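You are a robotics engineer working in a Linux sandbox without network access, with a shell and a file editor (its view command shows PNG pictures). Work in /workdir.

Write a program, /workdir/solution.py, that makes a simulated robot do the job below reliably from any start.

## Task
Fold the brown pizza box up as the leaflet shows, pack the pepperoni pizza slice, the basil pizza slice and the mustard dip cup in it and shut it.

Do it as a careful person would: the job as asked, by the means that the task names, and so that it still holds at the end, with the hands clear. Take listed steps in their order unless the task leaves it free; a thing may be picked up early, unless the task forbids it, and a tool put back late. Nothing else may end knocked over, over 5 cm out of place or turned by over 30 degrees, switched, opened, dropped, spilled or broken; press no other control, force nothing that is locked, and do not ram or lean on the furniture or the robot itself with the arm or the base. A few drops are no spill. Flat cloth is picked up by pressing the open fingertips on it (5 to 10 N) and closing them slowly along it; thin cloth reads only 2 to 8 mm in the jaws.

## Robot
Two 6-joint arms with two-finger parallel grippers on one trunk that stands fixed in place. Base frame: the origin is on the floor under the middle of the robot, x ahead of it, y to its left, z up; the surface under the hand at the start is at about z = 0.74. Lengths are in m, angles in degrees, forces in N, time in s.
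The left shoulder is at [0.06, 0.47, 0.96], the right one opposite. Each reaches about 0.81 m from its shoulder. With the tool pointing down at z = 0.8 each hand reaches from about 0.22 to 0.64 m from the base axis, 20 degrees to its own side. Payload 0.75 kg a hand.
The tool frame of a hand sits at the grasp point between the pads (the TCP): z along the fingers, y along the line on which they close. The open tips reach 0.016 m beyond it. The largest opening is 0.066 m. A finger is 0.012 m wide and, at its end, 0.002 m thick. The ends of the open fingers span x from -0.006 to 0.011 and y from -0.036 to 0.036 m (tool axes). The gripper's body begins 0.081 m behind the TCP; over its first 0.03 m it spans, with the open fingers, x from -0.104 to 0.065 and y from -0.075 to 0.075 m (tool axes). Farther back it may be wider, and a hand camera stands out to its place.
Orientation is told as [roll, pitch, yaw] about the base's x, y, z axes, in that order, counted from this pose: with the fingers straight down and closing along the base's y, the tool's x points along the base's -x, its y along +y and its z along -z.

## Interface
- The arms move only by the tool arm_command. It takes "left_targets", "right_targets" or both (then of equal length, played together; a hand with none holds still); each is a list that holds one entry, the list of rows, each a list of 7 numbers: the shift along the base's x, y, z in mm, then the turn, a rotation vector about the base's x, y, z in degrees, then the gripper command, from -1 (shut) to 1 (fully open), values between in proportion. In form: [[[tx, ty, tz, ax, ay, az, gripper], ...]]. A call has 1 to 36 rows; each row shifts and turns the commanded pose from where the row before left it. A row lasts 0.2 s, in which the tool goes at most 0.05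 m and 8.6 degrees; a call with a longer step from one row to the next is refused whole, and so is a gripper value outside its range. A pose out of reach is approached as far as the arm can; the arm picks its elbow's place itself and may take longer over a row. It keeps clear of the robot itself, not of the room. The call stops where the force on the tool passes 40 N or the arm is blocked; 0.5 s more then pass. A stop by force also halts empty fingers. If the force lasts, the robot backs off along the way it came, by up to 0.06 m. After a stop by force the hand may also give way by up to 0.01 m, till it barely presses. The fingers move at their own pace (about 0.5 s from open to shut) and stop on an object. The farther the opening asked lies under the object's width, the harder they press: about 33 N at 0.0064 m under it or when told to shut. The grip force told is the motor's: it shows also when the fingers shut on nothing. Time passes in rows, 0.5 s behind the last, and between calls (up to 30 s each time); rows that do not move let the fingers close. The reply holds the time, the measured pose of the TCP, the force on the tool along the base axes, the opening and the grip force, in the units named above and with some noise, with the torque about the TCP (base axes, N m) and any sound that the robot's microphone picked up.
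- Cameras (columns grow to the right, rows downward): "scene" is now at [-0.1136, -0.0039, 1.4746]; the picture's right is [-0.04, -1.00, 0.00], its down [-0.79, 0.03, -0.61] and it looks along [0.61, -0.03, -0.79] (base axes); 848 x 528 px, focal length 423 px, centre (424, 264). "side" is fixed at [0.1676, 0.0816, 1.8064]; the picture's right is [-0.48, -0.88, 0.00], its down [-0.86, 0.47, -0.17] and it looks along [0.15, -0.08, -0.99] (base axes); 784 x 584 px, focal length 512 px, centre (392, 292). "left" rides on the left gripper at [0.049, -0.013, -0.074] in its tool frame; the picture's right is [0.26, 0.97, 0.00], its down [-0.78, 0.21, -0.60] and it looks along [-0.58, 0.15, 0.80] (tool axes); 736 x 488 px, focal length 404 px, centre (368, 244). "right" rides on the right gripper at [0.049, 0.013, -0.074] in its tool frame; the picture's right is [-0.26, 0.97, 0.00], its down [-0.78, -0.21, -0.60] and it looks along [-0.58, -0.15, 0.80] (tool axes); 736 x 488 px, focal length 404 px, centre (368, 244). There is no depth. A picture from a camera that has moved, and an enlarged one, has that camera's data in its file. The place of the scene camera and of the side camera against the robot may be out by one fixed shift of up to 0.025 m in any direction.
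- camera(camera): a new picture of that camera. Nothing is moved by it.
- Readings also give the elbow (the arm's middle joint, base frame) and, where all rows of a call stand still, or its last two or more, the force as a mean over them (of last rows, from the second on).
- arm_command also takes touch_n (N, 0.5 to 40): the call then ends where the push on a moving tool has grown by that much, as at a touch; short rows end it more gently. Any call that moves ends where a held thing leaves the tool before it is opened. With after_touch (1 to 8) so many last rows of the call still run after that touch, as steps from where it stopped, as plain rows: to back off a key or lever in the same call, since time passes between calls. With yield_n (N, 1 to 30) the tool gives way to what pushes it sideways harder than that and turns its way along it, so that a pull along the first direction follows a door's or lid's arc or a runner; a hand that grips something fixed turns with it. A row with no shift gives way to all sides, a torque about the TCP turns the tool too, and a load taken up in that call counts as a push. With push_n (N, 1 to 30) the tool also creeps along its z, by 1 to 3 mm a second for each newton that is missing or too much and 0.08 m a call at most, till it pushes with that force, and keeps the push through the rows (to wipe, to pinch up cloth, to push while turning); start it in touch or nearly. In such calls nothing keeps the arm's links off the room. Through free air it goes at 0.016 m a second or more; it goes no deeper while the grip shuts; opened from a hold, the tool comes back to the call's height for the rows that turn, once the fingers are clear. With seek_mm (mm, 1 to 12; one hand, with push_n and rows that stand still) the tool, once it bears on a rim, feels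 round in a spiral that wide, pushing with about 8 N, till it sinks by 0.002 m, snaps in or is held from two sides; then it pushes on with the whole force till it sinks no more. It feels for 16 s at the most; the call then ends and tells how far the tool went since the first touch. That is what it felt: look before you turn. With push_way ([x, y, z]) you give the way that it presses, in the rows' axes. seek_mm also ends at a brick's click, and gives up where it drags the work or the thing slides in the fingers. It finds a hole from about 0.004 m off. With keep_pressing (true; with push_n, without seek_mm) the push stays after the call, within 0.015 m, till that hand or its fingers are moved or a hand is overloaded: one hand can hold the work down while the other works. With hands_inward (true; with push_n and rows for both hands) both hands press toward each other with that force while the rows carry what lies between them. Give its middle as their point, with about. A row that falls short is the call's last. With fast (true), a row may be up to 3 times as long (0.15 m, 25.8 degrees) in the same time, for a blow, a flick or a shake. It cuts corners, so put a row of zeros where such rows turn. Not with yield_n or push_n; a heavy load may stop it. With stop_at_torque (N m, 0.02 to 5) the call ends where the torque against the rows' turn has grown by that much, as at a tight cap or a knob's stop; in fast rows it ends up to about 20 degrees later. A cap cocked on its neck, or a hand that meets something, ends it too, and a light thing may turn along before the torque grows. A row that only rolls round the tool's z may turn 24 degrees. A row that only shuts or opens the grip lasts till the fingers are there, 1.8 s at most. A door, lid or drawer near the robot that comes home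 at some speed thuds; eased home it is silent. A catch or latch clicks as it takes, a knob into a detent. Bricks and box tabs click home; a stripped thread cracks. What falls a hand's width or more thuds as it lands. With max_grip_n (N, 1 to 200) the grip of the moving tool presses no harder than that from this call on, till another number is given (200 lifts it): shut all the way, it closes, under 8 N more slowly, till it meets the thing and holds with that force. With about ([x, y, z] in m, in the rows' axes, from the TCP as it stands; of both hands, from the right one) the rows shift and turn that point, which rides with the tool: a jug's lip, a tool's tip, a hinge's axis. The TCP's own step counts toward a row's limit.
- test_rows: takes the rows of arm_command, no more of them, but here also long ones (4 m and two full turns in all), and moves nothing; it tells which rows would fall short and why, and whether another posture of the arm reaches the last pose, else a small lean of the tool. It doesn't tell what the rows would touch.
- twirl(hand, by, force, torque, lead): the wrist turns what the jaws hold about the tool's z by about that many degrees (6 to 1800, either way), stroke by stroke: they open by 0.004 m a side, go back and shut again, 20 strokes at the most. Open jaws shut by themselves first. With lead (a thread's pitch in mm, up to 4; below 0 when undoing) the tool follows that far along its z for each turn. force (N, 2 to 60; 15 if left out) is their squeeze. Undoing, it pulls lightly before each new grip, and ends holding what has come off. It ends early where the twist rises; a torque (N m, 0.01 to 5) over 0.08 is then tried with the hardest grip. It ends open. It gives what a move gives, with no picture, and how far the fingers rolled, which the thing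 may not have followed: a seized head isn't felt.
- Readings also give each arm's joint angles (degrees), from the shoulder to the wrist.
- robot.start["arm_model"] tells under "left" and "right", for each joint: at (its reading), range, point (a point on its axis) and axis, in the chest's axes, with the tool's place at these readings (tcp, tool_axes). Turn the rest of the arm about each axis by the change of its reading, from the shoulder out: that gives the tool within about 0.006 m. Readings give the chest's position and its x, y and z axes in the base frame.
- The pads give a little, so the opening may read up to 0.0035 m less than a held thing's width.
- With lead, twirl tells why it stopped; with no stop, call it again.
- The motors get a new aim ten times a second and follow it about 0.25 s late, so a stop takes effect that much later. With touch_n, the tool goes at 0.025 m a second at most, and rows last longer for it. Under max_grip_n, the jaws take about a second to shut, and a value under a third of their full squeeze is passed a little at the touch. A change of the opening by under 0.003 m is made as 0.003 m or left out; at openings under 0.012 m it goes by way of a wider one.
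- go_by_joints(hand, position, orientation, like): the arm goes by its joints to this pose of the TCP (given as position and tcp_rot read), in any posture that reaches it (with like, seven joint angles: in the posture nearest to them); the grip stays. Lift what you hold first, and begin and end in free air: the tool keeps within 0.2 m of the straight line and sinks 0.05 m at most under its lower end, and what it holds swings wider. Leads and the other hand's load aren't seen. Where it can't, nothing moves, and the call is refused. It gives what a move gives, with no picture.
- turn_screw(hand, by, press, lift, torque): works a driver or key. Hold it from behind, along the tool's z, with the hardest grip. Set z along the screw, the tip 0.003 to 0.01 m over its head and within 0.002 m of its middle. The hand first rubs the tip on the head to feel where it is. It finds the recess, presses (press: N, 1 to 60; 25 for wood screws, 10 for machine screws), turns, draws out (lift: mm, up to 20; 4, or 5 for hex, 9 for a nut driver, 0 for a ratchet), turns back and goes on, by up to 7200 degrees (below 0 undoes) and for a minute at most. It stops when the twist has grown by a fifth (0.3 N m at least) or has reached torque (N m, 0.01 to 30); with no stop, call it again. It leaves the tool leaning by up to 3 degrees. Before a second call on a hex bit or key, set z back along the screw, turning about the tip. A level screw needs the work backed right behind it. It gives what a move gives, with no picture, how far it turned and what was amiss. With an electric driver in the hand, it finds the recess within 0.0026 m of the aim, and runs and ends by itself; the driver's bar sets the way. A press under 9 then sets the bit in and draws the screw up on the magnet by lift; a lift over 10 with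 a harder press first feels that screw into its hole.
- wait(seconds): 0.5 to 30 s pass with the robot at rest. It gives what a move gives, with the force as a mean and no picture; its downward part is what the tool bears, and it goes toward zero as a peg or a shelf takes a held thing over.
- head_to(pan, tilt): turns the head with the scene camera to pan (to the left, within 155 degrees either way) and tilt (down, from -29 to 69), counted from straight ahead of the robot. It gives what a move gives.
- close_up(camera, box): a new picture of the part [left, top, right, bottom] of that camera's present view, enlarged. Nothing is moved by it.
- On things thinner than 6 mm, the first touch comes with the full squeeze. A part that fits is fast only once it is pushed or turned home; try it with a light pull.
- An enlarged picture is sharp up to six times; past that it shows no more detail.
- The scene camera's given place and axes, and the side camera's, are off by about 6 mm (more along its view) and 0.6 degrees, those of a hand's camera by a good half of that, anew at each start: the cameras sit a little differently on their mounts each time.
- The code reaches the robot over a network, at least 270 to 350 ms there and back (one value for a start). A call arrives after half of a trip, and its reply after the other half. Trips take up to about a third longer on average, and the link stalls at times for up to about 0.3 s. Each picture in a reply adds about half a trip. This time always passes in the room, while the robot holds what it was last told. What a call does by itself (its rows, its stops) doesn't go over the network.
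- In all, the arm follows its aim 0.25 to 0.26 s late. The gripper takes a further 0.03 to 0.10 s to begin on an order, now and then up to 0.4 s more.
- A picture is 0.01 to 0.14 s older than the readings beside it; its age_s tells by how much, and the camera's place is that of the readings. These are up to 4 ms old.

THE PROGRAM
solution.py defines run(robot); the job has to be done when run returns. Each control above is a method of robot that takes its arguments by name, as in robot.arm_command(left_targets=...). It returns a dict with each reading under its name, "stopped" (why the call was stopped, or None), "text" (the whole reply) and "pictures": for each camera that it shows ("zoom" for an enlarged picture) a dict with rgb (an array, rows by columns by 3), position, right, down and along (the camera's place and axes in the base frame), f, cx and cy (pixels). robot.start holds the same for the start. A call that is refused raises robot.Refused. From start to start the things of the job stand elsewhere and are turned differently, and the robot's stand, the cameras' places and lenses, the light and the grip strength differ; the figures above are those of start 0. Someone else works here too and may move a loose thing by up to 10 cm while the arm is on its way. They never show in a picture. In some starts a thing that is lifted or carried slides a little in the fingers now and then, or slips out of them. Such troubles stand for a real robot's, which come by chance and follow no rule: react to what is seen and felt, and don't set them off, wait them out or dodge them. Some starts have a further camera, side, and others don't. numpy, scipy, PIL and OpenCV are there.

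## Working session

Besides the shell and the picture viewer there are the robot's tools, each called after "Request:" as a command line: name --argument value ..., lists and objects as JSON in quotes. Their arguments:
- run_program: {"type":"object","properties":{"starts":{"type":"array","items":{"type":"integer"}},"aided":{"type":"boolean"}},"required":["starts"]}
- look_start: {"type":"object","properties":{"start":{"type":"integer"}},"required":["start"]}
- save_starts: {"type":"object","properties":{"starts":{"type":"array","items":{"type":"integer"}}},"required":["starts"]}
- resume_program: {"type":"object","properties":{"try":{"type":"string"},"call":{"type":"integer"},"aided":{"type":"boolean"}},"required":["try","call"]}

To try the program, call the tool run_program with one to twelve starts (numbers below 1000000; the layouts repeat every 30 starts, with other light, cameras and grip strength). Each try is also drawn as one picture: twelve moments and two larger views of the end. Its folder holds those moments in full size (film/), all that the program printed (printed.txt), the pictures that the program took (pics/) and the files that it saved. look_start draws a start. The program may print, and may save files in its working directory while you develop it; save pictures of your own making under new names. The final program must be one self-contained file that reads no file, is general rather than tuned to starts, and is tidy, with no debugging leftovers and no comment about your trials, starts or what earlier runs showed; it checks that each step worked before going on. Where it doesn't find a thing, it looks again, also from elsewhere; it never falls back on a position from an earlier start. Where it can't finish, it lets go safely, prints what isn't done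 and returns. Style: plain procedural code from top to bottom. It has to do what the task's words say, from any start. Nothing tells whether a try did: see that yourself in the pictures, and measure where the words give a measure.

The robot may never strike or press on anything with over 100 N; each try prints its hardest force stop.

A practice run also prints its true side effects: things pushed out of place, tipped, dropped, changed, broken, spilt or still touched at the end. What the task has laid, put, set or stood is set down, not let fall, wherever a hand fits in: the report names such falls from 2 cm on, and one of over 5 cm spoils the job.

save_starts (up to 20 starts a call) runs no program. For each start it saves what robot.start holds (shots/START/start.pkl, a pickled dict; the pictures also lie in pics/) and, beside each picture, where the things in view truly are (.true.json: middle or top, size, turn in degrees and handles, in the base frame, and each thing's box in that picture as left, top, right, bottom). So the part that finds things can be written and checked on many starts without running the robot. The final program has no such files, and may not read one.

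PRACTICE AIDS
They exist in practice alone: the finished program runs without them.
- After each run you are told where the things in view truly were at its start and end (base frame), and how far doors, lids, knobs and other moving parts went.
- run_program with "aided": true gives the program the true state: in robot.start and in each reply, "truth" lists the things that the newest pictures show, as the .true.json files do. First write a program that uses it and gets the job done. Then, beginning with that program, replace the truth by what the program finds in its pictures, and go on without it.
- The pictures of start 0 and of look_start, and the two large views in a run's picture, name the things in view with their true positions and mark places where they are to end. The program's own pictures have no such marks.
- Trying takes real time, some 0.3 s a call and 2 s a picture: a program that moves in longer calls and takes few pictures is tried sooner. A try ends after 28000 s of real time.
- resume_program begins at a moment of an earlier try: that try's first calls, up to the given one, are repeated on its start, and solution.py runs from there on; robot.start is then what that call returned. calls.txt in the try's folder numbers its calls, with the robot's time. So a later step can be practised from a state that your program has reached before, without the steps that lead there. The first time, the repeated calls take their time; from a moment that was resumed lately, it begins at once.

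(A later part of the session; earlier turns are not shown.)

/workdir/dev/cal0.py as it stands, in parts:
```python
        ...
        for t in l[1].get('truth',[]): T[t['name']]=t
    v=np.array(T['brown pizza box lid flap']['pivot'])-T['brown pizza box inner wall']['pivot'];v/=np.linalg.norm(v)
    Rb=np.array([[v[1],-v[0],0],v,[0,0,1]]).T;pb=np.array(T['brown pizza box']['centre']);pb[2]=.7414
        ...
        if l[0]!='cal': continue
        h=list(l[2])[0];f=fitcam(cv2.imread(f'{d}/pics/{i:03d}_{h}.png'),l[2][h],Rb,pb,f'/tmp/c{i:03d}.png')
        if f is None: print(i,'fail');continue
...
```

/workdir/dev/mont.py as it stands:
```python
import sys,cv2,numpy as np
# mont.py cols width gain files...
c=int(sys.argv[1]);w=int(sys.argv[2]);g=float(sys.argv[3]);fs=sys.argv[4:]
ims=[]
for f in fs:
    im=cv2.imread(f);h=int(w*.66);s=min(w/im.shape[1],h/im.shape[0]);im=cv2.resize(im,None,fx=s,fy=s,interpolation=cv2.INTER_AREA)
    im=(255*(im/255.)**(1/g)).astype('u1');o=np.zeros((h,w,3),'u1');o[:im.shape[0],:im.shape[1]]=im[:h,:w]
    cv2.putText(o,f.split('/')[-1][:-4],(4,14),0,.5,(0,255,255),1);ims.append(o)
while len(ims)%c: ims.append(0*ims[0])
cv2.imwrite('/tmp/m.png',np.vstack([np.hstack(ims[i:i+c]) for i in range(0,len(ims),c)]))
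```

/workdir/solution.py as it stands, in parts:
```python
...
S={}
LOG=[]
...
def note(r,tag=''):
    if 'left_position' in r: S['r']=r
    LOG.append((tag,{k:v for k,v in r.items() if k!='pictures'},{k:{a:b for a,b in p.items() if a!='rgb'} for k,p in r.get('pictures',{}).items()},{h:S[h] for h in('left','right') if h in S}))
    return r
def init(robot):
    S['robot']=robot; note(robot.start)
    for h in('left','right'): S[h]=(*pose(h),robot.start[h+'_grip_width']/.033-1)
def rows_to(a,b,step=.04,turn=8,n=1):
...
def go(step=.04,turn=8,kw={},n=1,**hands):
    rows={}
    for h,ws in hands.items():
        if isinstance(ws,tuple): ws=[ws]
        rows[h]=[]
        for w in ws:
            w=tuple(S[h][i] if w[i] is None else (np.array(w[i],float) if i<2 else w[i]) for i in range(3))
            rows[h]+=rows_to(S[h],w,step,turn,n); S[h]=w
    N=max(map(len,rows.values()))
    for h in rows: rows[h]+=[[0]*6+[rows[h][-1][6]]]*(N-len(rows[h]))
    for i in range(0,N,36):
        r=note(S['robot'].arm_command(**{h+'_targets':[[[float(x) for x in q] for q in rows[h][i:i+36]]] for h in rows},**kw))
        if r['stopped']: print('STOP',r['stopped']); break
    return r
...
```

View /tmp/m.png

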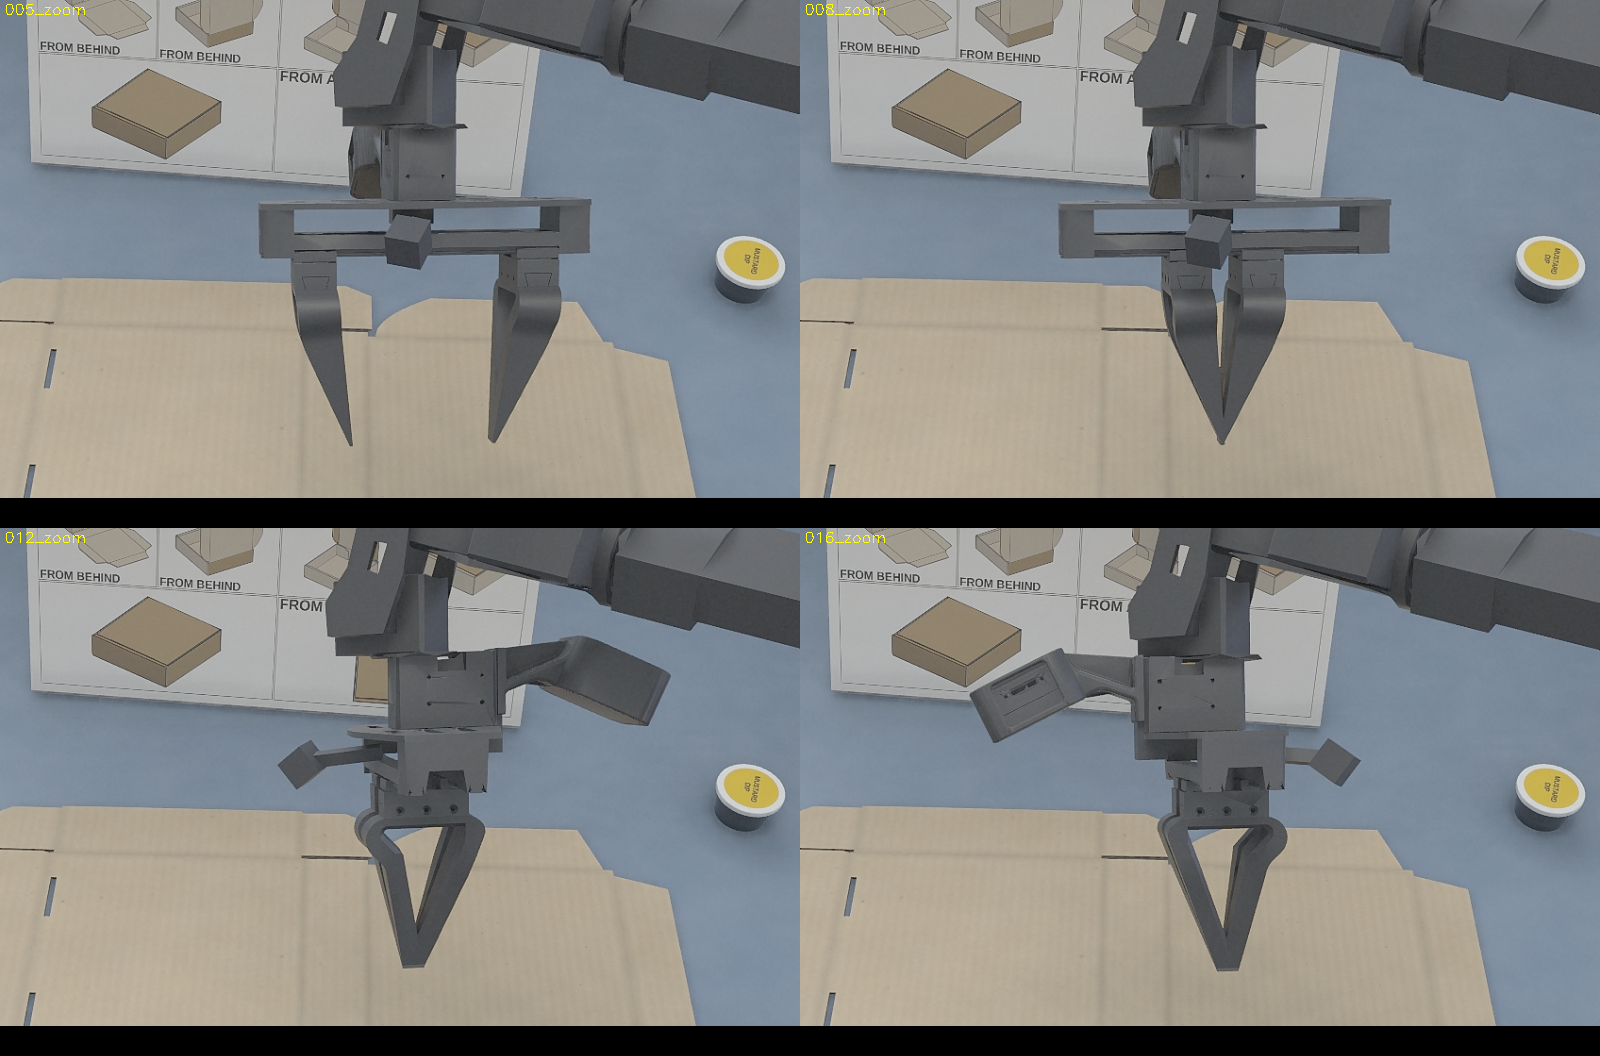

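```bash
cd /workdir; ls runs/004_start0/pics | grep png | head -14| tr '\n' ' '; python3 -c "
import pickle
L=pickle.load(open('runs/004_start0/log.pkl','rb'));print(len(L),[ (i,list(l[2])) for i,l in enumerate(L) if l[2]][:8]); print(L[17][1].keys())"; head -24 runs/004_start0/calls.txt | tr '\n' ';'
```

```text
000_left.png 000_right.png 000_scene.png 000_side.png 005_zoom.png 008_zoom.png 012_zoom.png 016_zoom.png 021_right.png 025_right.png 028_right.png 032_right.png 035_right.png 039_right.png 148 [(0, ['scene', 'right', 'left', 'side']), (4, ['zoom']), (7, ['zoom']), (10, ['zoom']), (13, ['zoom']), (17, ['right']), (20, ['right']), (23, ['right'])]
dict_keys(['stopped', 'text', 'taken', 'truth'])
1 1.9 s arm_command;2 3.9 s arm_command;3 5.3 s arm_command;4 5.6 s close_up;5 7.2 s arm_command;6 8.6 s arm_command;7 8.9 s close_up;8 12.3 s arm_command;9 13.7 s arm_command;10 14.0 s close_up;11 19.5 s arm_command;12 20.9 s arm_command;13 21.2 s close_up;14 24.8 s arm_command;15 27.4 s arm_command;16 28.4 s arm_command;17 28.7 s camera;18 30.1 s arm_command;19 31.1 s arm_command;20 31.4 s camera;21 33.2 s arm_command;22 34.2 s arm_command;23 34.5 s camera;24 38.2 s arm_command;
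```

```bash
cd /workdir; python3 - <<'E'
s=open('dev/cal0.py').read()
s=s.replace("    res=[]\n","    res=[];fs=[f for f in sorted(glob.glob(d+'/pics/*.png')) if '/000_' not in f];F=dict(zip([i for i,l in enumerate(L) if l[2] and i],fs))\n").replace("f'{d}/pics/{i:03d}_{h}.png'","F[i]")
open('dev/cal0.py','w').write(s)
E
python3 dev/cal0.py runs/004_start0; python3 dev/mont.py 4 450 1 $(ls /tmp/c0*.png | head -12)
```

```text
17 right 46 0.21 dTCP [3.93 2.36 3.1 ] rot [ 0.83 -0.57  1.6 ] sd 8.6 q [61. 70.  0. 21. 14. 58. 17.]
20 right 60 0.19 dTCP [3.76 3.56 1.51] rot [ 0.66 -0.64  1.44] sd 7.1000000000000005 q [59. 70.  0. 16. 11. 73. 21.]
23 right 31 0.27 dTCP [ 3.38 -0.84  8.72] rot [0.63 0.32 2.52] sd 12.1 q [68. 70.  0. 25. 10. 45.  9.]
26 right 151 0.46 dTCP [ 1.44 -0.97 -0.51] rot [0.2  0.34 1.7 ] sd 1.0 q [ 74.  39.   0.  71. -32.  74. 137.]
29 right 114 0.27 dTCP [-13.33   2.96  10.15] rot [ 0.95 -0.41  3.11] sd 8.7 q [ 73.  70.   0.  16. -36.  92. 123.]
32 right 120 0.28 dTCP [ 3.06 -0.74 -1.9 ] rot [ 0.43 -0.76  1.28] sd 2.4 q [ 54.  -4.   0. 135.   4.  23. 102.]
35 right 134 0.35 dTCP [ 1.5   0.25 -0.91] rot [0.57 0.38 1.58] sd 1.4 q [ 82.  36.   0.  75. -14.  80. 113.]
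38 right 118 0.34 dTCP [ 3.34  0.58 -0.48] rot [ 0.49 -0.54  1.49] sd 1.9 q [ 59.   3.   0. 120.  -7.  32.  82.]
41 right 199 0.28 dTCP [-0.68  0.19  0.43] rot [-0.07 -0.29  1.69] sd 0.8 q [ 87.  34.   0.  86. -56.  36. 152.]
44 right 212 0.24 dTCP [-1.34  0.77 -1.54] rot [-0.29 -0.3   1.65] sd 1.0 q [ 78.  14.   0. 119. -92.  10. 175.]
47 right 214 0.24 dTCP [-1.42  0.54 -1.44] rot [-0.32 -0.29  1.67] sd 1.0 q [ 78.  14.   0. 119. -95.  10. 176.]
50 right 156 0.27 dTCP [-0.23  0.29  2.76] rot [-0.47 -0.58  1.34] sd 1.7 q [ 92.  71.   0.  19. -60.  60. 143.]
53 right 158 0.25 dTCP [0.12 0.58 2.07] rot [-0.48 -0.64  1.39] sd 1.4 q [ 92.  71.   0.  20. -60.  61. 144.]
56 fail
59 right 75 0.24 dTCP [ 0.73 -0.37 -2.33] rot [-1.05 -1.11  0.49] sd 4.3 q [ 78.  35.   0.  92. 176.  17. -98.]
62 right 75 0.23 dTCP [ 0.97 -0.41 -2.71] rot [-1.01 -1.21  0.44] sd 4.3 q [ 78.  35.   0.  92. 175.  17. -97.]
65 right 39 0.29 dTCP [ 0.14 -4.46  1.06] rot [-0.85 -0.77  0.94] sd 15.7 q [ 80.  38.   0.  89. 175.  21. -95.]
68 right 32 0.72 dTCP [  6.29 -19.74  20.66] rot [ 3.17 -0.39  0.68] sd 25.9 q [57. 66.  0. 15. 54. 68.  6.]
71 right 46 0.17 dTCP [-14.07  -6.02  -7.34] rot [-0.23 -2.72  2.98] sd 17.3 q [ 79.  40.   0.  80. -71.  69. 158.]
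74 right 76 0.17 dTCP [-0.83  2.13 -1.46] rot [-0.81 -0.15  1.31] sd 17.5 q [ 73.  18.   0. 113. -91.  26. 175.]
77 right 41 0.67 dTCP [ 23.47 -12.05  29.44] rot [1.9  5.41 2.72] sd 18.700000000000003 q [ 80.  68.   0.  15. -38.  45.  98.]
80 right 72 0.14 dTCP [-13.15  -2.47  -3.47] rot [-0.8  -0.73  2.04] sd 15.7 q [ 97.  33.   0.  99. -74.  71. 175.]
84 left 192 0.40 dTCP [-6.64 -3.23  1.32] rot [-1.93  1.52  2.62] sd 0.9 q [ 40.  51.   0.  39.   3. 102. -66.]
87 left 64 0.25 dTCP [6.61 1.76 0.51] rot [-1.56  1.96  3.88] sd 9.2 q [54. 45.  0. 71. -3. 51. 90.]
90 left 77 0.27 dTCP [ 5.32 -0.58 -0.78] rot [-1.25  1.86  4.05] sd 2.0 q [48. 36.  0. 82. -0. 71. 81.]
93 left 66 0.20 dTCP [-3.12  2.45 -2.18] rot [-3.07  0.5   1.24] sd 14.5 q [ 54.  71.   0.  14. -13. 102.  17.]
96 left 63 0.43 dTCP [-0.09 -3.99 12.89] rot [3.09 3.83 3.14] sd 10.0 q [ 66.  51.   0.  57.  -4.  90. -14.]
99 left 143 0.29 dTCP [-1.35 -5.83  3.72] rot [-1.78  1.9   3.96] sd 2.0 q [ 40.  22.   0. 101.  18.  53. -46.]
102 left 75 0.31 dTCP [ 8.9  -4.17  1.46] rot [-1.53  1.61  3.85] sd 2.6 q [ 24.   1.   0. 128.  32.  62.  34.]
105 left 32 0.41 dTCP [ 1.85 -2.09 -6.14] rot [1.45 1.49 2.06] sd 25.5 q [44. 43.  0. 83. 36. 70. 74.]
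108 left 72 0.23 dTCP [2.34 4.33 0.51] rot [-1.97  1.82  3.28] sd 6.0 q [ 59.  45.   0.  67. -19.  69. 108.]
111 left 68 0.23 dTCP [1.08 1.73 7.35] rot [-2.49  2.26  1.5 ] sd 12.4 q [ 50.  66.   0.  16.   9. 100.  59.]
114 left 56 0.74 dTCP [8.12 2.95 0.77] rot [-1.14  1.64  5.53] sd 1.5 q [ 52.  20.   0. 132. -20.  16. 106.]
117 left 72 0.76 dTCP [ 8.11 -0.52  5.85] rot [-0.6  3.3  3.8] sd 4.1000000000000005 q [65. 33.  0. 87. 16. 49. 71.]
120 left 58 0.39 dTCP [6.1  0.24 2.  ] rot [-1.11  1.56  3.6 ] sd 4.3 q [ 32.  28.   0.  97.  19.  63. 100.]
123 left 44 1.24 dTCP [-2.21  3.87 -7.81] rot [-4.8  -1.75  4.27] sd 9.299999999999999 q [ 53.  -1.   0. 140. -12.  43.  71.]
126 left 116 0.40 dTCP [ 1.11 -1.02  1.01] rot [-1.11  2.58  4.  ] sd 1.3 q [ 77.  30.   0.  92. -20.  40.  37.]
129 left 107 0.25 dTCP [4.55 4.44 0.29] rot [-1.17  1.77  4.26] sd 2.3 q [ 78.  34.   0.  93. -29.  58. 126.]
132 left 139 0.40 dTCP [ 3.23 -1.14  2.76] rot [-0.94  2.44  4.41] sd 1.3 q [ 74.  32.   0.  98. -14.  28.  43.]
135 fail
138 left 66 0.28 dTCP [2.9  7.67 0.63] rot [-0.98  1.75  4.08] sd 5.4 q [ 72.  42.   0.  80. -14.  74. 160.]
141 left 54 0.17 dTCP [-0.51 -3.4   2.48] rot [0.5  0.5  1.63] sd 28.7 q [ 66.  71.   0.  13.   2. 120. 173.]
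144 left 48 0.30 dTCP [1.83 8.43 1.95] rot [-2.17  1.43  4.92] sd 4.0 q [ 62.  26.   0. 109. -18.  51. 175.]
147 left 43 0.21 dTCP [-0.68  9.66 -1.03] rot [-1.11  1.39  4.1 ] sd 13.700000000000001 q [ 65.  34.   0.  91. -12.  72. 175.]
```

View /tmp/m.png

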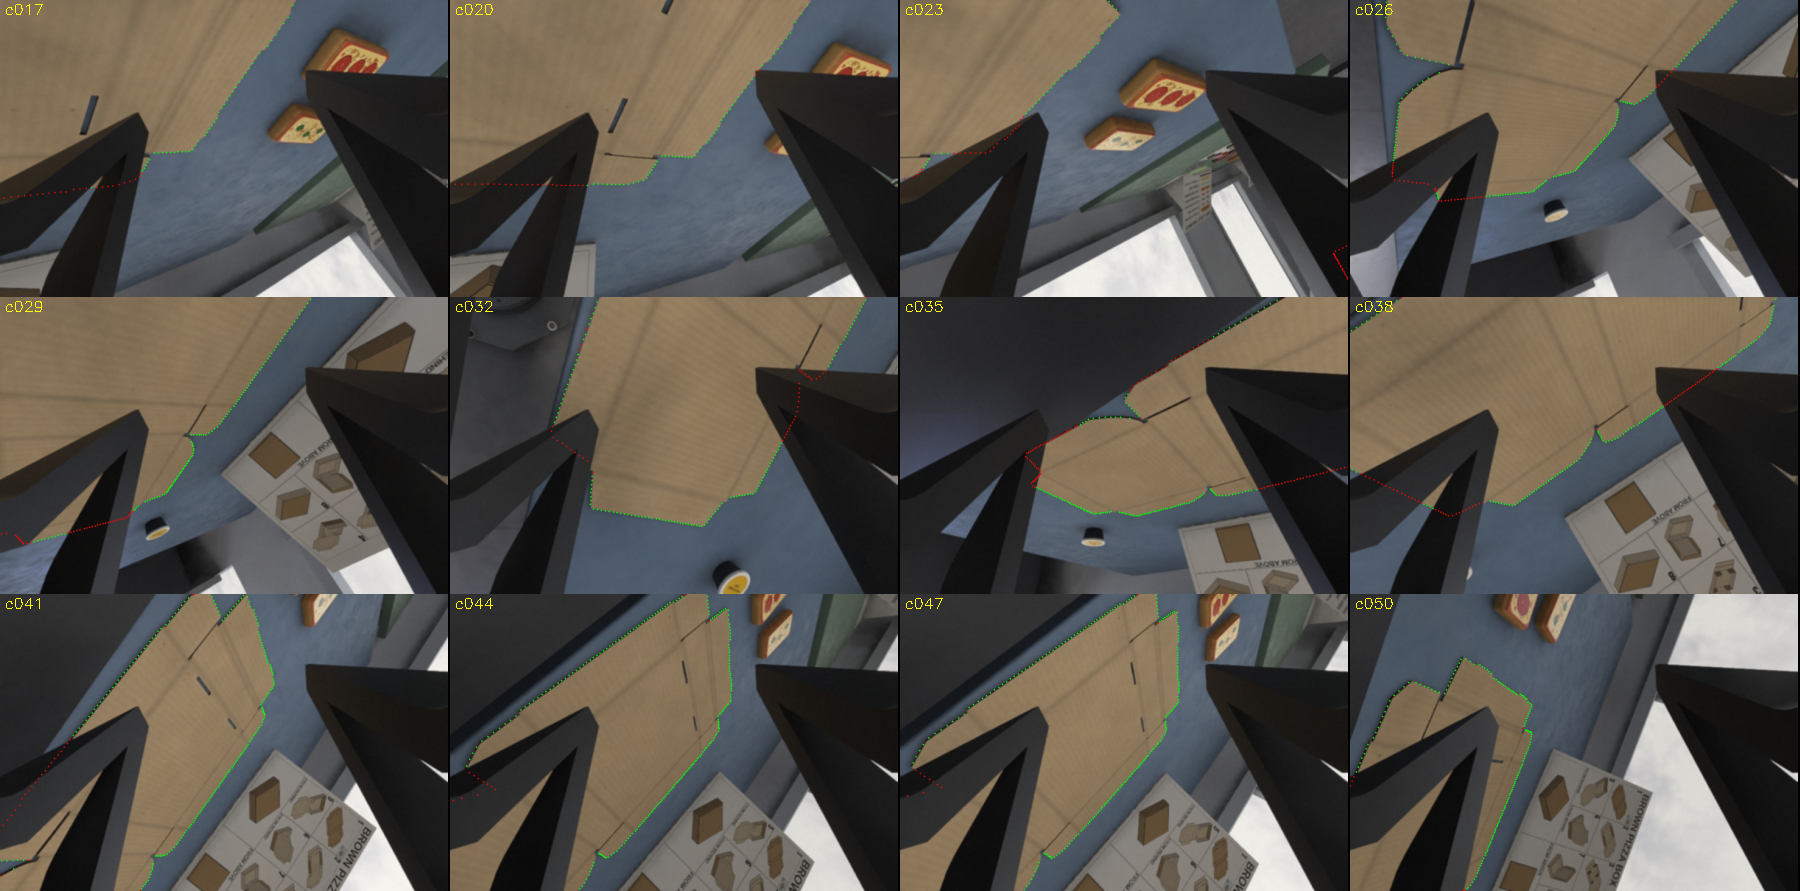

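```bash
cd /workdir; cat > /tmp/a.py <<'E'
import pickle,cv2,numpy as np
def rect(pc,z,xs,ys):
    Y,X=np.meshgrid(ys,xs);P=np.stack([X,Y,0*X+z],-1)-pc['position']
    u=pc['f']*(P@pc['right'])/(P@pc['along'])+pc['cx'];v=pc['f']*(P@pc['down'])/(P@pc['along'])+pc['cy']
    o=cv2.remap(pc['rgb'],u.astype('f4'),v.astype('f4'),cv2.INTER_LINEAR)[...,::-1]
    return (255*(o/255.)**.6).astype('u1')
xs=np.arange(.85,-.05,-.002);ys=np.arange(.65,-.65,-.002)
rows=[]
for s in(3,13,9):
    st=pickle.load(open(f'shots/{s}/start.pkl','rb'));r=[]
    for c,z in(('scene',.74),('side',.74),('side',.83)):
        o=rect(st['pictures'][c],z,xs,ys).copy()
        for x in np.arange(0,.85,.1): cv2.line(o,(0,int((.85-x)/.002)),(650,int((.85-x)/.002)),(0,255,255),1);cv2.putText(o,'%.1f'%x,(0,int((.85-x)/.002)),0,.4,(0,255,255))
        r.append(o)
    print(st['pictures']['side']['position'])
    rows.append(np.hstack(r))
cv2.imwrite('/tmp/m.png',np.vstack(rows))
E
python3 /tmp/a.py
```

```text
[0.0241 0.0195 2.1561]
[ 0.1315 -0.1586  1.7996]
[ 0.2746 -0.2239  1.7983]
```

View /tmp/m.png

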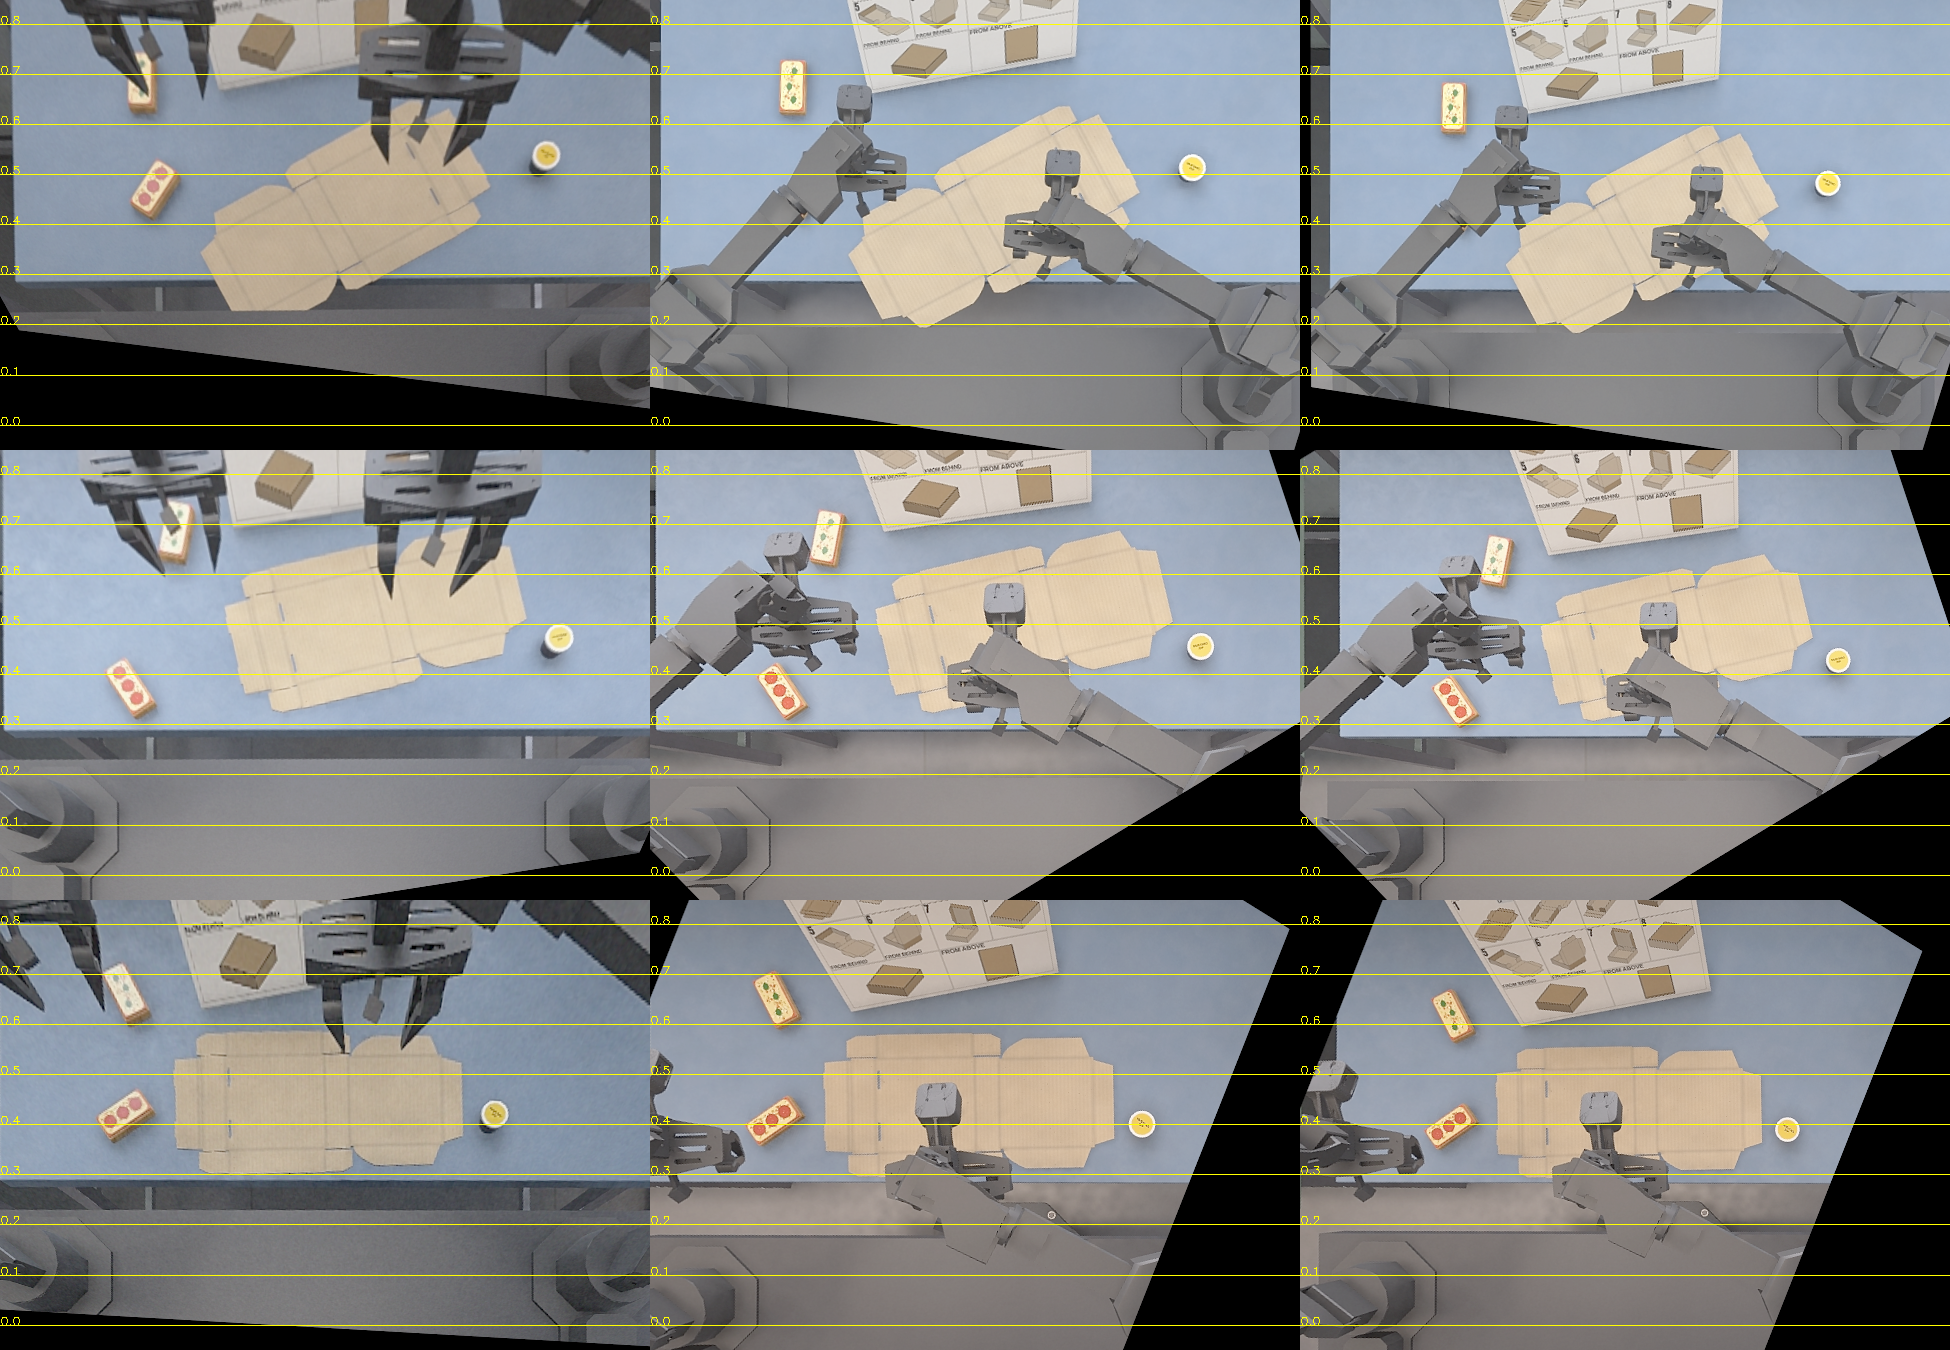

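```bash
cd /workdir; cat > dev/kin.py <<'E'
import numpy as np
from scipy.spatial.transform import Rotation as Rot
def rot(a,t):
    K=np.array([[0,-a[2],a[1]],[a[2],0,-a[0]],[-a[1],a[0],0]]);return np.eye(3)+np.sin(t)*K+(1-np.cos(t))*K@K
J=[0,1,3,4,5,6]
def fk(m,q,full=False):
    R=np.eye(3);t=np.array([0,0,.96]);P=[];A=[]
    for k,j in enumerate(J):
        a=np.array(m['axis'][j]);a=a/np.linalg.norm(a);p=np.array(m['point'][j]);P.append(R@p+t);A.append(R@a)
        r=rot(a,np.radians(q[k]-m['at'][j]));t=t+R@(p-r@p);R=R@r
    T=R@Rot.from_matrix(np.array(m['tool_axes']).T).as_matrix()
    return (R@m['tcp']+t,T,np.array(P),np.array(A)) if full else (R@m['tcp']+t,T)
E
cat > /tmp/a.py <<'E'
import sys;sys.path.insert(0,'dev')
from kin import *
import pickle
from scipy.optimize import least_squares
np.set_printoptions(suppress=True,precision=2,linewidth=200)
R0=np.diag([-1.,1,-1])
st,res=pickle.load(open(sys.argv[1]+'/cal.pkl','rb'))
for h in('right','left'):
    m=st['arm_model'][h];D=[r for r in res if r[0]==h and r[7]>55 and r[8]<.5]
    e=[(fk(m,np.array(r[1][h+'_joint angles'])[J])[0]-r[1][h+'_position'])*1000 for r in D];print('fk err',np.abs(e).max(0))
    def model(x,r):
        rd=r[1];q=np.array(rd[h+'_joint angles'])[J];p0,T0,P,A=fk(m,q,True)
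        p=np.array(rd[h+'_position']);T=Rot.from_euler('xyz',rd[h+'_tcp_rot'],degrees=True).as_matrix()@R0
        g=np.array([0,0,-9.8]);ms=[(.8,(P[1]+P[2])/2,2),(.7,(P[2]+P[4])/2,3),(.8,P[4]*.55+p0*.45,5)]
        tau=np.array([sum(np.cross(c-P[k],mm*g)@A[k] for mm,c,n in ms if k<n) for k in range(6)])
        dq=x[:6]+tau*np.r_[0,x[12:16],0]
        p1,T1=fk(m,q+dq);dR=T1@T0.T;pt=p+p1-p0;Tt=dR@T
        Rc=Tt@Rot.from_rotvec(x[9:12],degrees=True).as_matrix()@T.T@r[4];pc=pt+Tt@(T.T@(r[5]-p)+x[6:9]/1000)
        return Rc,pc+x[16:19]/1000,pt-p
    for name,sd in(('joints+cam',np.r_[[3]*6,[5]*3,[.5]*3,[1e-4]*4,[1e-4]*3]),('+flex',np.r_[[3]*6,[5]*3,[.5]*3,[1]*4,[1e-4]*3]),('+shift',np.r_[[3]*6,[5]*3,[.5]*3,[1e-4]*4,[20]*3]),('all',np.r_[[3]*6,[5]*3,[.5]*3,[1]*4,[20]*3])):
        def f(x,pri=True):
            o=[]
            for r in D:
                Rc,pc,_=model(x*sd,r);d=np.r_[r[3]-pc,Rot.from_matrix(r[2]@Rc.T).as_rotvec()]
                C=r[6]+np.diag([.0005**2]*3+[.001**2]*3);o.append(np.linalg.cholesky(np.linalg.inv(C)).T@d)
            return np.r_[np.ravel(o),x] if pri else np.array(o)
        s=least_squares(f,np.zeros(19),loss='soft_l1');x=s.x*sd
        print(h,name,'cost %.1f'%s.cost,len(D),'dq',x[:6],'cam',x[6:9],x[9:12],'flex',x[12:16],'sh',x[16:19])
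    print(np.array([model(x,r)[2]*1000+x[16:19] for r in D]).T)
E
python3 /tmp/a.py runs/004_start0
```

```text
fk err [0.67 0.46 0.61]
right joints+cam cost 25.6 15 dq [ 0.14 -0.31  0.28 -0.   -0.83 -1.28] cam [-2.65 -1.02  2.25] [ 0.04  0.07 -0.01] flex [-0. -0. -0.  0.] sh [-0. -0. -0.]
right +flex cost 22.7 15 dq [ 0.12  0.03 -0.09  0.04 -0.79 -1.33] cam [-2.56 -0.98  1.77] [-0.02  0.09 -0.02] flex [-0.04  0.09  0.05  0.14] sh [-0. -0. -0.]
right +shift cost 15.0 15 dq [ 0.11 -0.38  0.21 -0.05 -0.83 -1.28] cam [-3.53  0.59  2.13] [ 0.15  0.09 -0.04] flex [-0. -0. -0.  0.] sh [-1.37 -1.24 -2.49]
right all cost 12.7 15 dq [ 0.12  0.02 -0.23  0.05 -0.82 -1.33] cam [-2.96  0.29  2.19] [ 0.15  0.08 -0.04] flex [-0.03  0.08 -0.19  0.02] sh [-1.   -1.98 -1.51]
[[-0.73 -1.49 -1.04  0.12 -1.71 -0.71 -4.   -4.67 -4.69 -3.71 -3.69 -2.25 -2.22 -4.15 -3.18]
 [ 1.36  1.61  1.63  0.6   1.42  0.95  0.63 -0.65 -0.75  0.84  0.9  -2.7  -2.72  0.27  0.84]
 [ 2.48  0.07  1.38  0.42 -0.36  0.52  0.86 -0.58 -0.68  2.35  2.3  -1.98 -1.97 -0.89 -1.45]]
fk err [0.51 0.36 0.57]
left joints+cam cost 36.0 14 dq [-0.94 -0.39  0.35  2.71  0.08  1.78] cam [-3.67 -4.5   1.75] [-0.14 -0.2   0.02] flex [ 0.  0.  0. -0.] sh [-0.  0. -0.]
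left +flex cost 33.0 14 dq [-0.95 -0.35 -0.45  2.71  0.08  1.75] cam [-3.62 -4.53  2.28] [-0.14 -0.23  0.02] flex [-0.02  0.28  0.54 -0.06] sh [-0.  0. -0.]
left +shift cost 20.6 14 dq [-0.66 -0.39 -0.04  2.76  0.4   1.97] cam [-4.04 -4.62  1.31] [-0.16 -0.17 -0.  ] flex [ 0.  0. -0.  0.] sh [ 1.46  2.87 -2.23]
left all cost 20.1 14 dq [-0.64 -0.38 -0.11  2.76  0.4   1.99] cam [-4.2  -4.64  1.06] [-0.17 -0.14 -0.01] flex [-0.    0.02 -0.23  0.02] sh [ 1.45  3.04 -2.54]
[[-1.25  0.49 -1.54 -1.12 -2.38  0.96  2.94 -1.49 -1.02  1.32  1.4  -0.97  2.85 -2.68]
 [ 0.77  2.58  0.37  2.    1.65 -0.1  -2.46  3.43  1.66 -1.26  4.88  5.69  4.29  3.18]
 [ 2.29  1.13  1.17 -0.04  1.09  2.81  3.69 -1.1   3.41  3.19 -0.81 -2.06 -0.04 -0.63]]
```

```bash
cd /workdir; cat > dev/lib1.py <<'E'
import numpy as np, pickle, time
from scipy.spatial.transform import Rotation as Rot
np.set_printoptions(suppress=True,precision=1,linewidth=200)
R0=np.diag([-1.,1,-1]);S={};LOG=[];J=[0,1,3,4,5,6]
CAL={'right':(np.array([.11,-.38,.21,-.05,-.83,-1.28]),np.array([-1.4,-1.2,-2.5])),'left':(np.array([-.66,-.39,-.04,2.76,.4,1.97]),np.array([1.5,2.9,-2.2]))}
def unit(v): v=np.array(v,float);return v/np.linalg.norm(v)
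def rot(a,t):
    t=np.radians(t);K=np.array([[0,-a[2],a[1]],[a[2],0,-a[0]],[-a[1],a[0],0]]);return np.eye(3)+np.sin(t)*K+(1-np.cos(t))*K@K
def rvec(R): return Rot.from_matrix(R).as_rotvec(degrees=True)
def fk(h,q):
    m=S['model'][h];R=np.eye(3);t=np.array([0,0,960.]);P=[];A=[]
    for k,j in enumerate(J):
        a=unit(m['axis'][j]);p=np.array(m['point'][j])*1000;P.append(R@p+t);A.append(R@a)
        r=rot(a,q[k]-m['at'][j]);t=t+R@(p-r@p);R=R@r
    return R@m['tcp']*1000+t,R@Rot.from_matrix(np.array(m['tool_axes']).T).as_matrix(),np.array(P),np.array(A)
def ik(h,p,R,q):
    q=np.array(q,float)
    for i in range(30):
        a,B,P,A=fk(h,q);e=np.r_[p-a,rvec(R@B.T)*3]
        if np.abs(e).max()<.05: break
        M=np.r_[np.cross(A,a-P).T*np.pi/180,A.T*3];d=np.linalg.solve(M.T@M+.02*np.eye(6),M.T@e);q+=d/max(1,np.abs(d).max()/15)
    return q,np.abs(e).max()
def joints(h): return np.array(S['r'][h+'_joint angles'])[J]
def reading(h):
    r=S['r'];return np.array(r[h+'_position'])*1000,Rot.from_euler('xyz',r[h+'_tcp_rot'],degrees=True).as_matrix()@R0
def true_pose(h):
    p,R=reading(h);q=joints(h);a,A=fk(h,q)[:2];b,B=fk(h,q+CAL[h][0])[:2]
    return p+b-a+CAL[h][1],B@A.T@R
def note(r,tag=''):
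    if 'left_position' in r: S['r']=r
    for t in r.get('truth',[]): S['T'][t['name'].replace('brown pizza box','').strip()]=t
    S['fresh']=[t['name'].replace('brown pizza box','').strip() for t in r.get('truth',[])]
    LOG.append((tag,{k:v for k,v in r.items() if k!='pictures'},{k:{a:b for a,b in p.items() if a!='rgb'} for k,p in r.get('pictures',{}).items()}))
    return r
def init(robot,model=None):
    S['robot']=robot;S['T']={};S['model']=robot.start.get('arm_model',model);note(robot.start)
    for h in('left','right'): sync(h);S[h]['g']=robot.start[h+'_grip_width']*1000
def sync(h): S[h]=dict(cmd=reading(h),aim=true_pose(h),q=joints(h),g=S.get(h,{}).get('g',66))
def boxframe():
    b=S['T'][''];S['B']=(np.r_[np.array(b['centre'][:2])*1000,740],rot([0,0,1],b['yaw']))
def W(p,z,y,f=0,g=None):
    "tip point p (box frame, mm), pointing z, closing y; f: which finger (-1,0,1)"
    z=unit(z);y=unit(np.array(y)-z*(z@y));return dict(p=np.array(p,float),R=np.c_[np.cross(y,z),y,z],f=f,g=g)
def tipoff(f,g): return np.array([2.5,f*(g/2+1),16])
def go(step=40,turn=8,kw={},n=1,**hands):
    rows={};o,B=S['B']
    for h,ws in hands.items():
        if isinstance(ws,dict): ws=[ws]
        rows[h]=[];s=S[h]
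        for w in ws:
            g=s['g'] if w.get('g') is None else w['g'];p0,A=s['aim']
            if 'p' in w: R=B@w['R'];off=tipoff(w['f'],g);p=o+B@w['p']
            else: R=A;off=np.zeros(3);p=p0+B@w.get('d',np.zeros(3))
            p0=p0+A@off;v=rvec(R@A.T)
            k=max(w.get('n',n),int(np.ceil(max((np.linalg.norm(p-p0)+np.radians(np.linalg.norm(v))*np.linalg.norm(off))/w.get('step',step),np.linalg.norm(v)/turn))))
            for i in range(1,k+1):
                Ri=Rot.from_rotvec(v*i/k,degrees=True).as_matrix()@A;pi=p0+(p-p0)*i/k-Ri@off
                q,e=ik(h,pi-CAL[h][1],Ri,s['q']+CAL[h][0]);a,Aq=fk(h,q)[:2];q=q-CAL[h][0];b,Bq=fk(h,q)[:2]
                if e>1 or q[1]>70 or abs(q[5])>175: print('REACH',h,e,q)
                c=(pi-CAL[h][1]+b-a,Bq@Aq.T@Ri);rows[h].append([*(c[0]-s['cmd'][0]),*rvec(c[1]@s['cmd'][1].T),float(np.clip(g/33-1,-1,1))])
                s.update(cmd=c,aim=(pi,Ri),q=q,g=g)
    N=max(map(len,rows.values()))
    for h in rows: rows[h]+=[[0]*6+[rows[h][-1][6]]]*(N-len(rows[h]))
    for i in range(0,N,36):
        r=note(S['robot'].arm_command(**{h+'_targets':[[[float(x) for x in q] for q in rows[h][i:i+36]]] for h in rows},**kw))
        if r['stopped']:
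            print('STOP',r['stopped'])
            for h in rows: sync(h)
            break
    for l in r['text'].split('\n'):
        if not l.startswith(('clock','left_','right_','left joints','right joints','chest','head pan')): print('   TXT',l[:200])
    return r
def tip(h,f=0):
    p,R=true_pose(h);o,B=S['B'];return B.T@(p+R@tipoff(f,S['r'][h+'_grip_width']*1000)-o)
def show(tag,*hs,f=0):
    r=S['r'];o,B=S['B']
    print(tag,'t',r['clock'],*[f"{h[0]} tip {tip(h,f)} lag {B.T@(true_pose(h)[0]-S[h]['aim'][0])} F {B.T@r[h+'_ft_force']} w {r[h+'_grip_width']*1000:.1f}" for h in hs],ang())
def ang():
    b=S['T'][''];return ' '.join(''.join(w[0] for w in n.split())+('' if n in S['fresh'] else '?')+'=%.0f'%t['now'] for n,t in sorted(S['T'].items()) if 'now' in t and abs(t['now'])>.5)+f" box {b['centre']} {b['yaw']} {b['tilt']}"
def cam(c,tag=''): return note(S['robot'].camera(camera=c),tag)
def zoom(c,P,half):
    o,B=S['B'];P=(o+B@P)/1000;half/=1000
    pc=S['robot'].start['pictures'][c];d=np.array(P)-pc['position'];z=d@pc['along']
    u=pc['f']*(d@pc['right'])/z+pc['cx'];v=pc['f']*(d@pc['down'])/z+pc['cy'];a=pc['f']*half/z
    H,W=pc['rgb'].shape[:2];b=a*H/W
    return note(S['robot'].close_up(camera=c,box=[int(max(0,u-a)),int(max(0,v-b)),int(min(W,u+a)),int(min(H,v+b))]))
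def dump(): pickle.dump(LOG,open('log.pkl','wb'))
def sd(a): return np.sin(np.radians(a))
def cd(a): return np.cos(np.radians(a))
E
cat > dev/e3.py <<'E'
def run(robot):
    init(robot);boxframe()
    # right holds the base, left lifts the far side
    zr=[-.15,-sd(35),-cd(35)]
    go(right=[W([20,75,60],zr,[0,1,0],g=0)],left=[W([-150,-70,120],[0,sd(25),-cd(25)],[0,1,0],g=0)]);cam('scene')
    go(right=[W([20,75,10],zr,[0,1,0]),dict(W([20,75,-15],zr,[0,1,0]),step=5)]);show('hold','right')
    zl=[0,sd(25),-cd(25)]
    go(left=[W([-155,-70,60],zl,[1,0,0]),W([-155,-70,10],zl,[1,0,0])]);show('above','left')
    for z in (5,0,-5): go(left=W([-155,-70,z],zl,[1,0,0]));show('down','left')
    for x,z in((-148,-5),(-143,-5),(-138,-5),(-135,-3),(-133,0),(-132,3),(-131,6),(-130,10),(-128,15),(-125,20),(-120,25),(-112,30),(-104,32),(-96,32),(-88,32),(-80,30),(-72,26),(-65,22),(-90,30),(-130,35)):
        go(left=W([x,-70,z],zl,[1,0,0]));cam('scene');show((x,z),'left')
    note(robot.wait(seconds=10));cam('scene');show('end','left','right')
    dump()
E
cat dev/lib1.py dev/e3.py > solution.py
```

```text
(no output)
```

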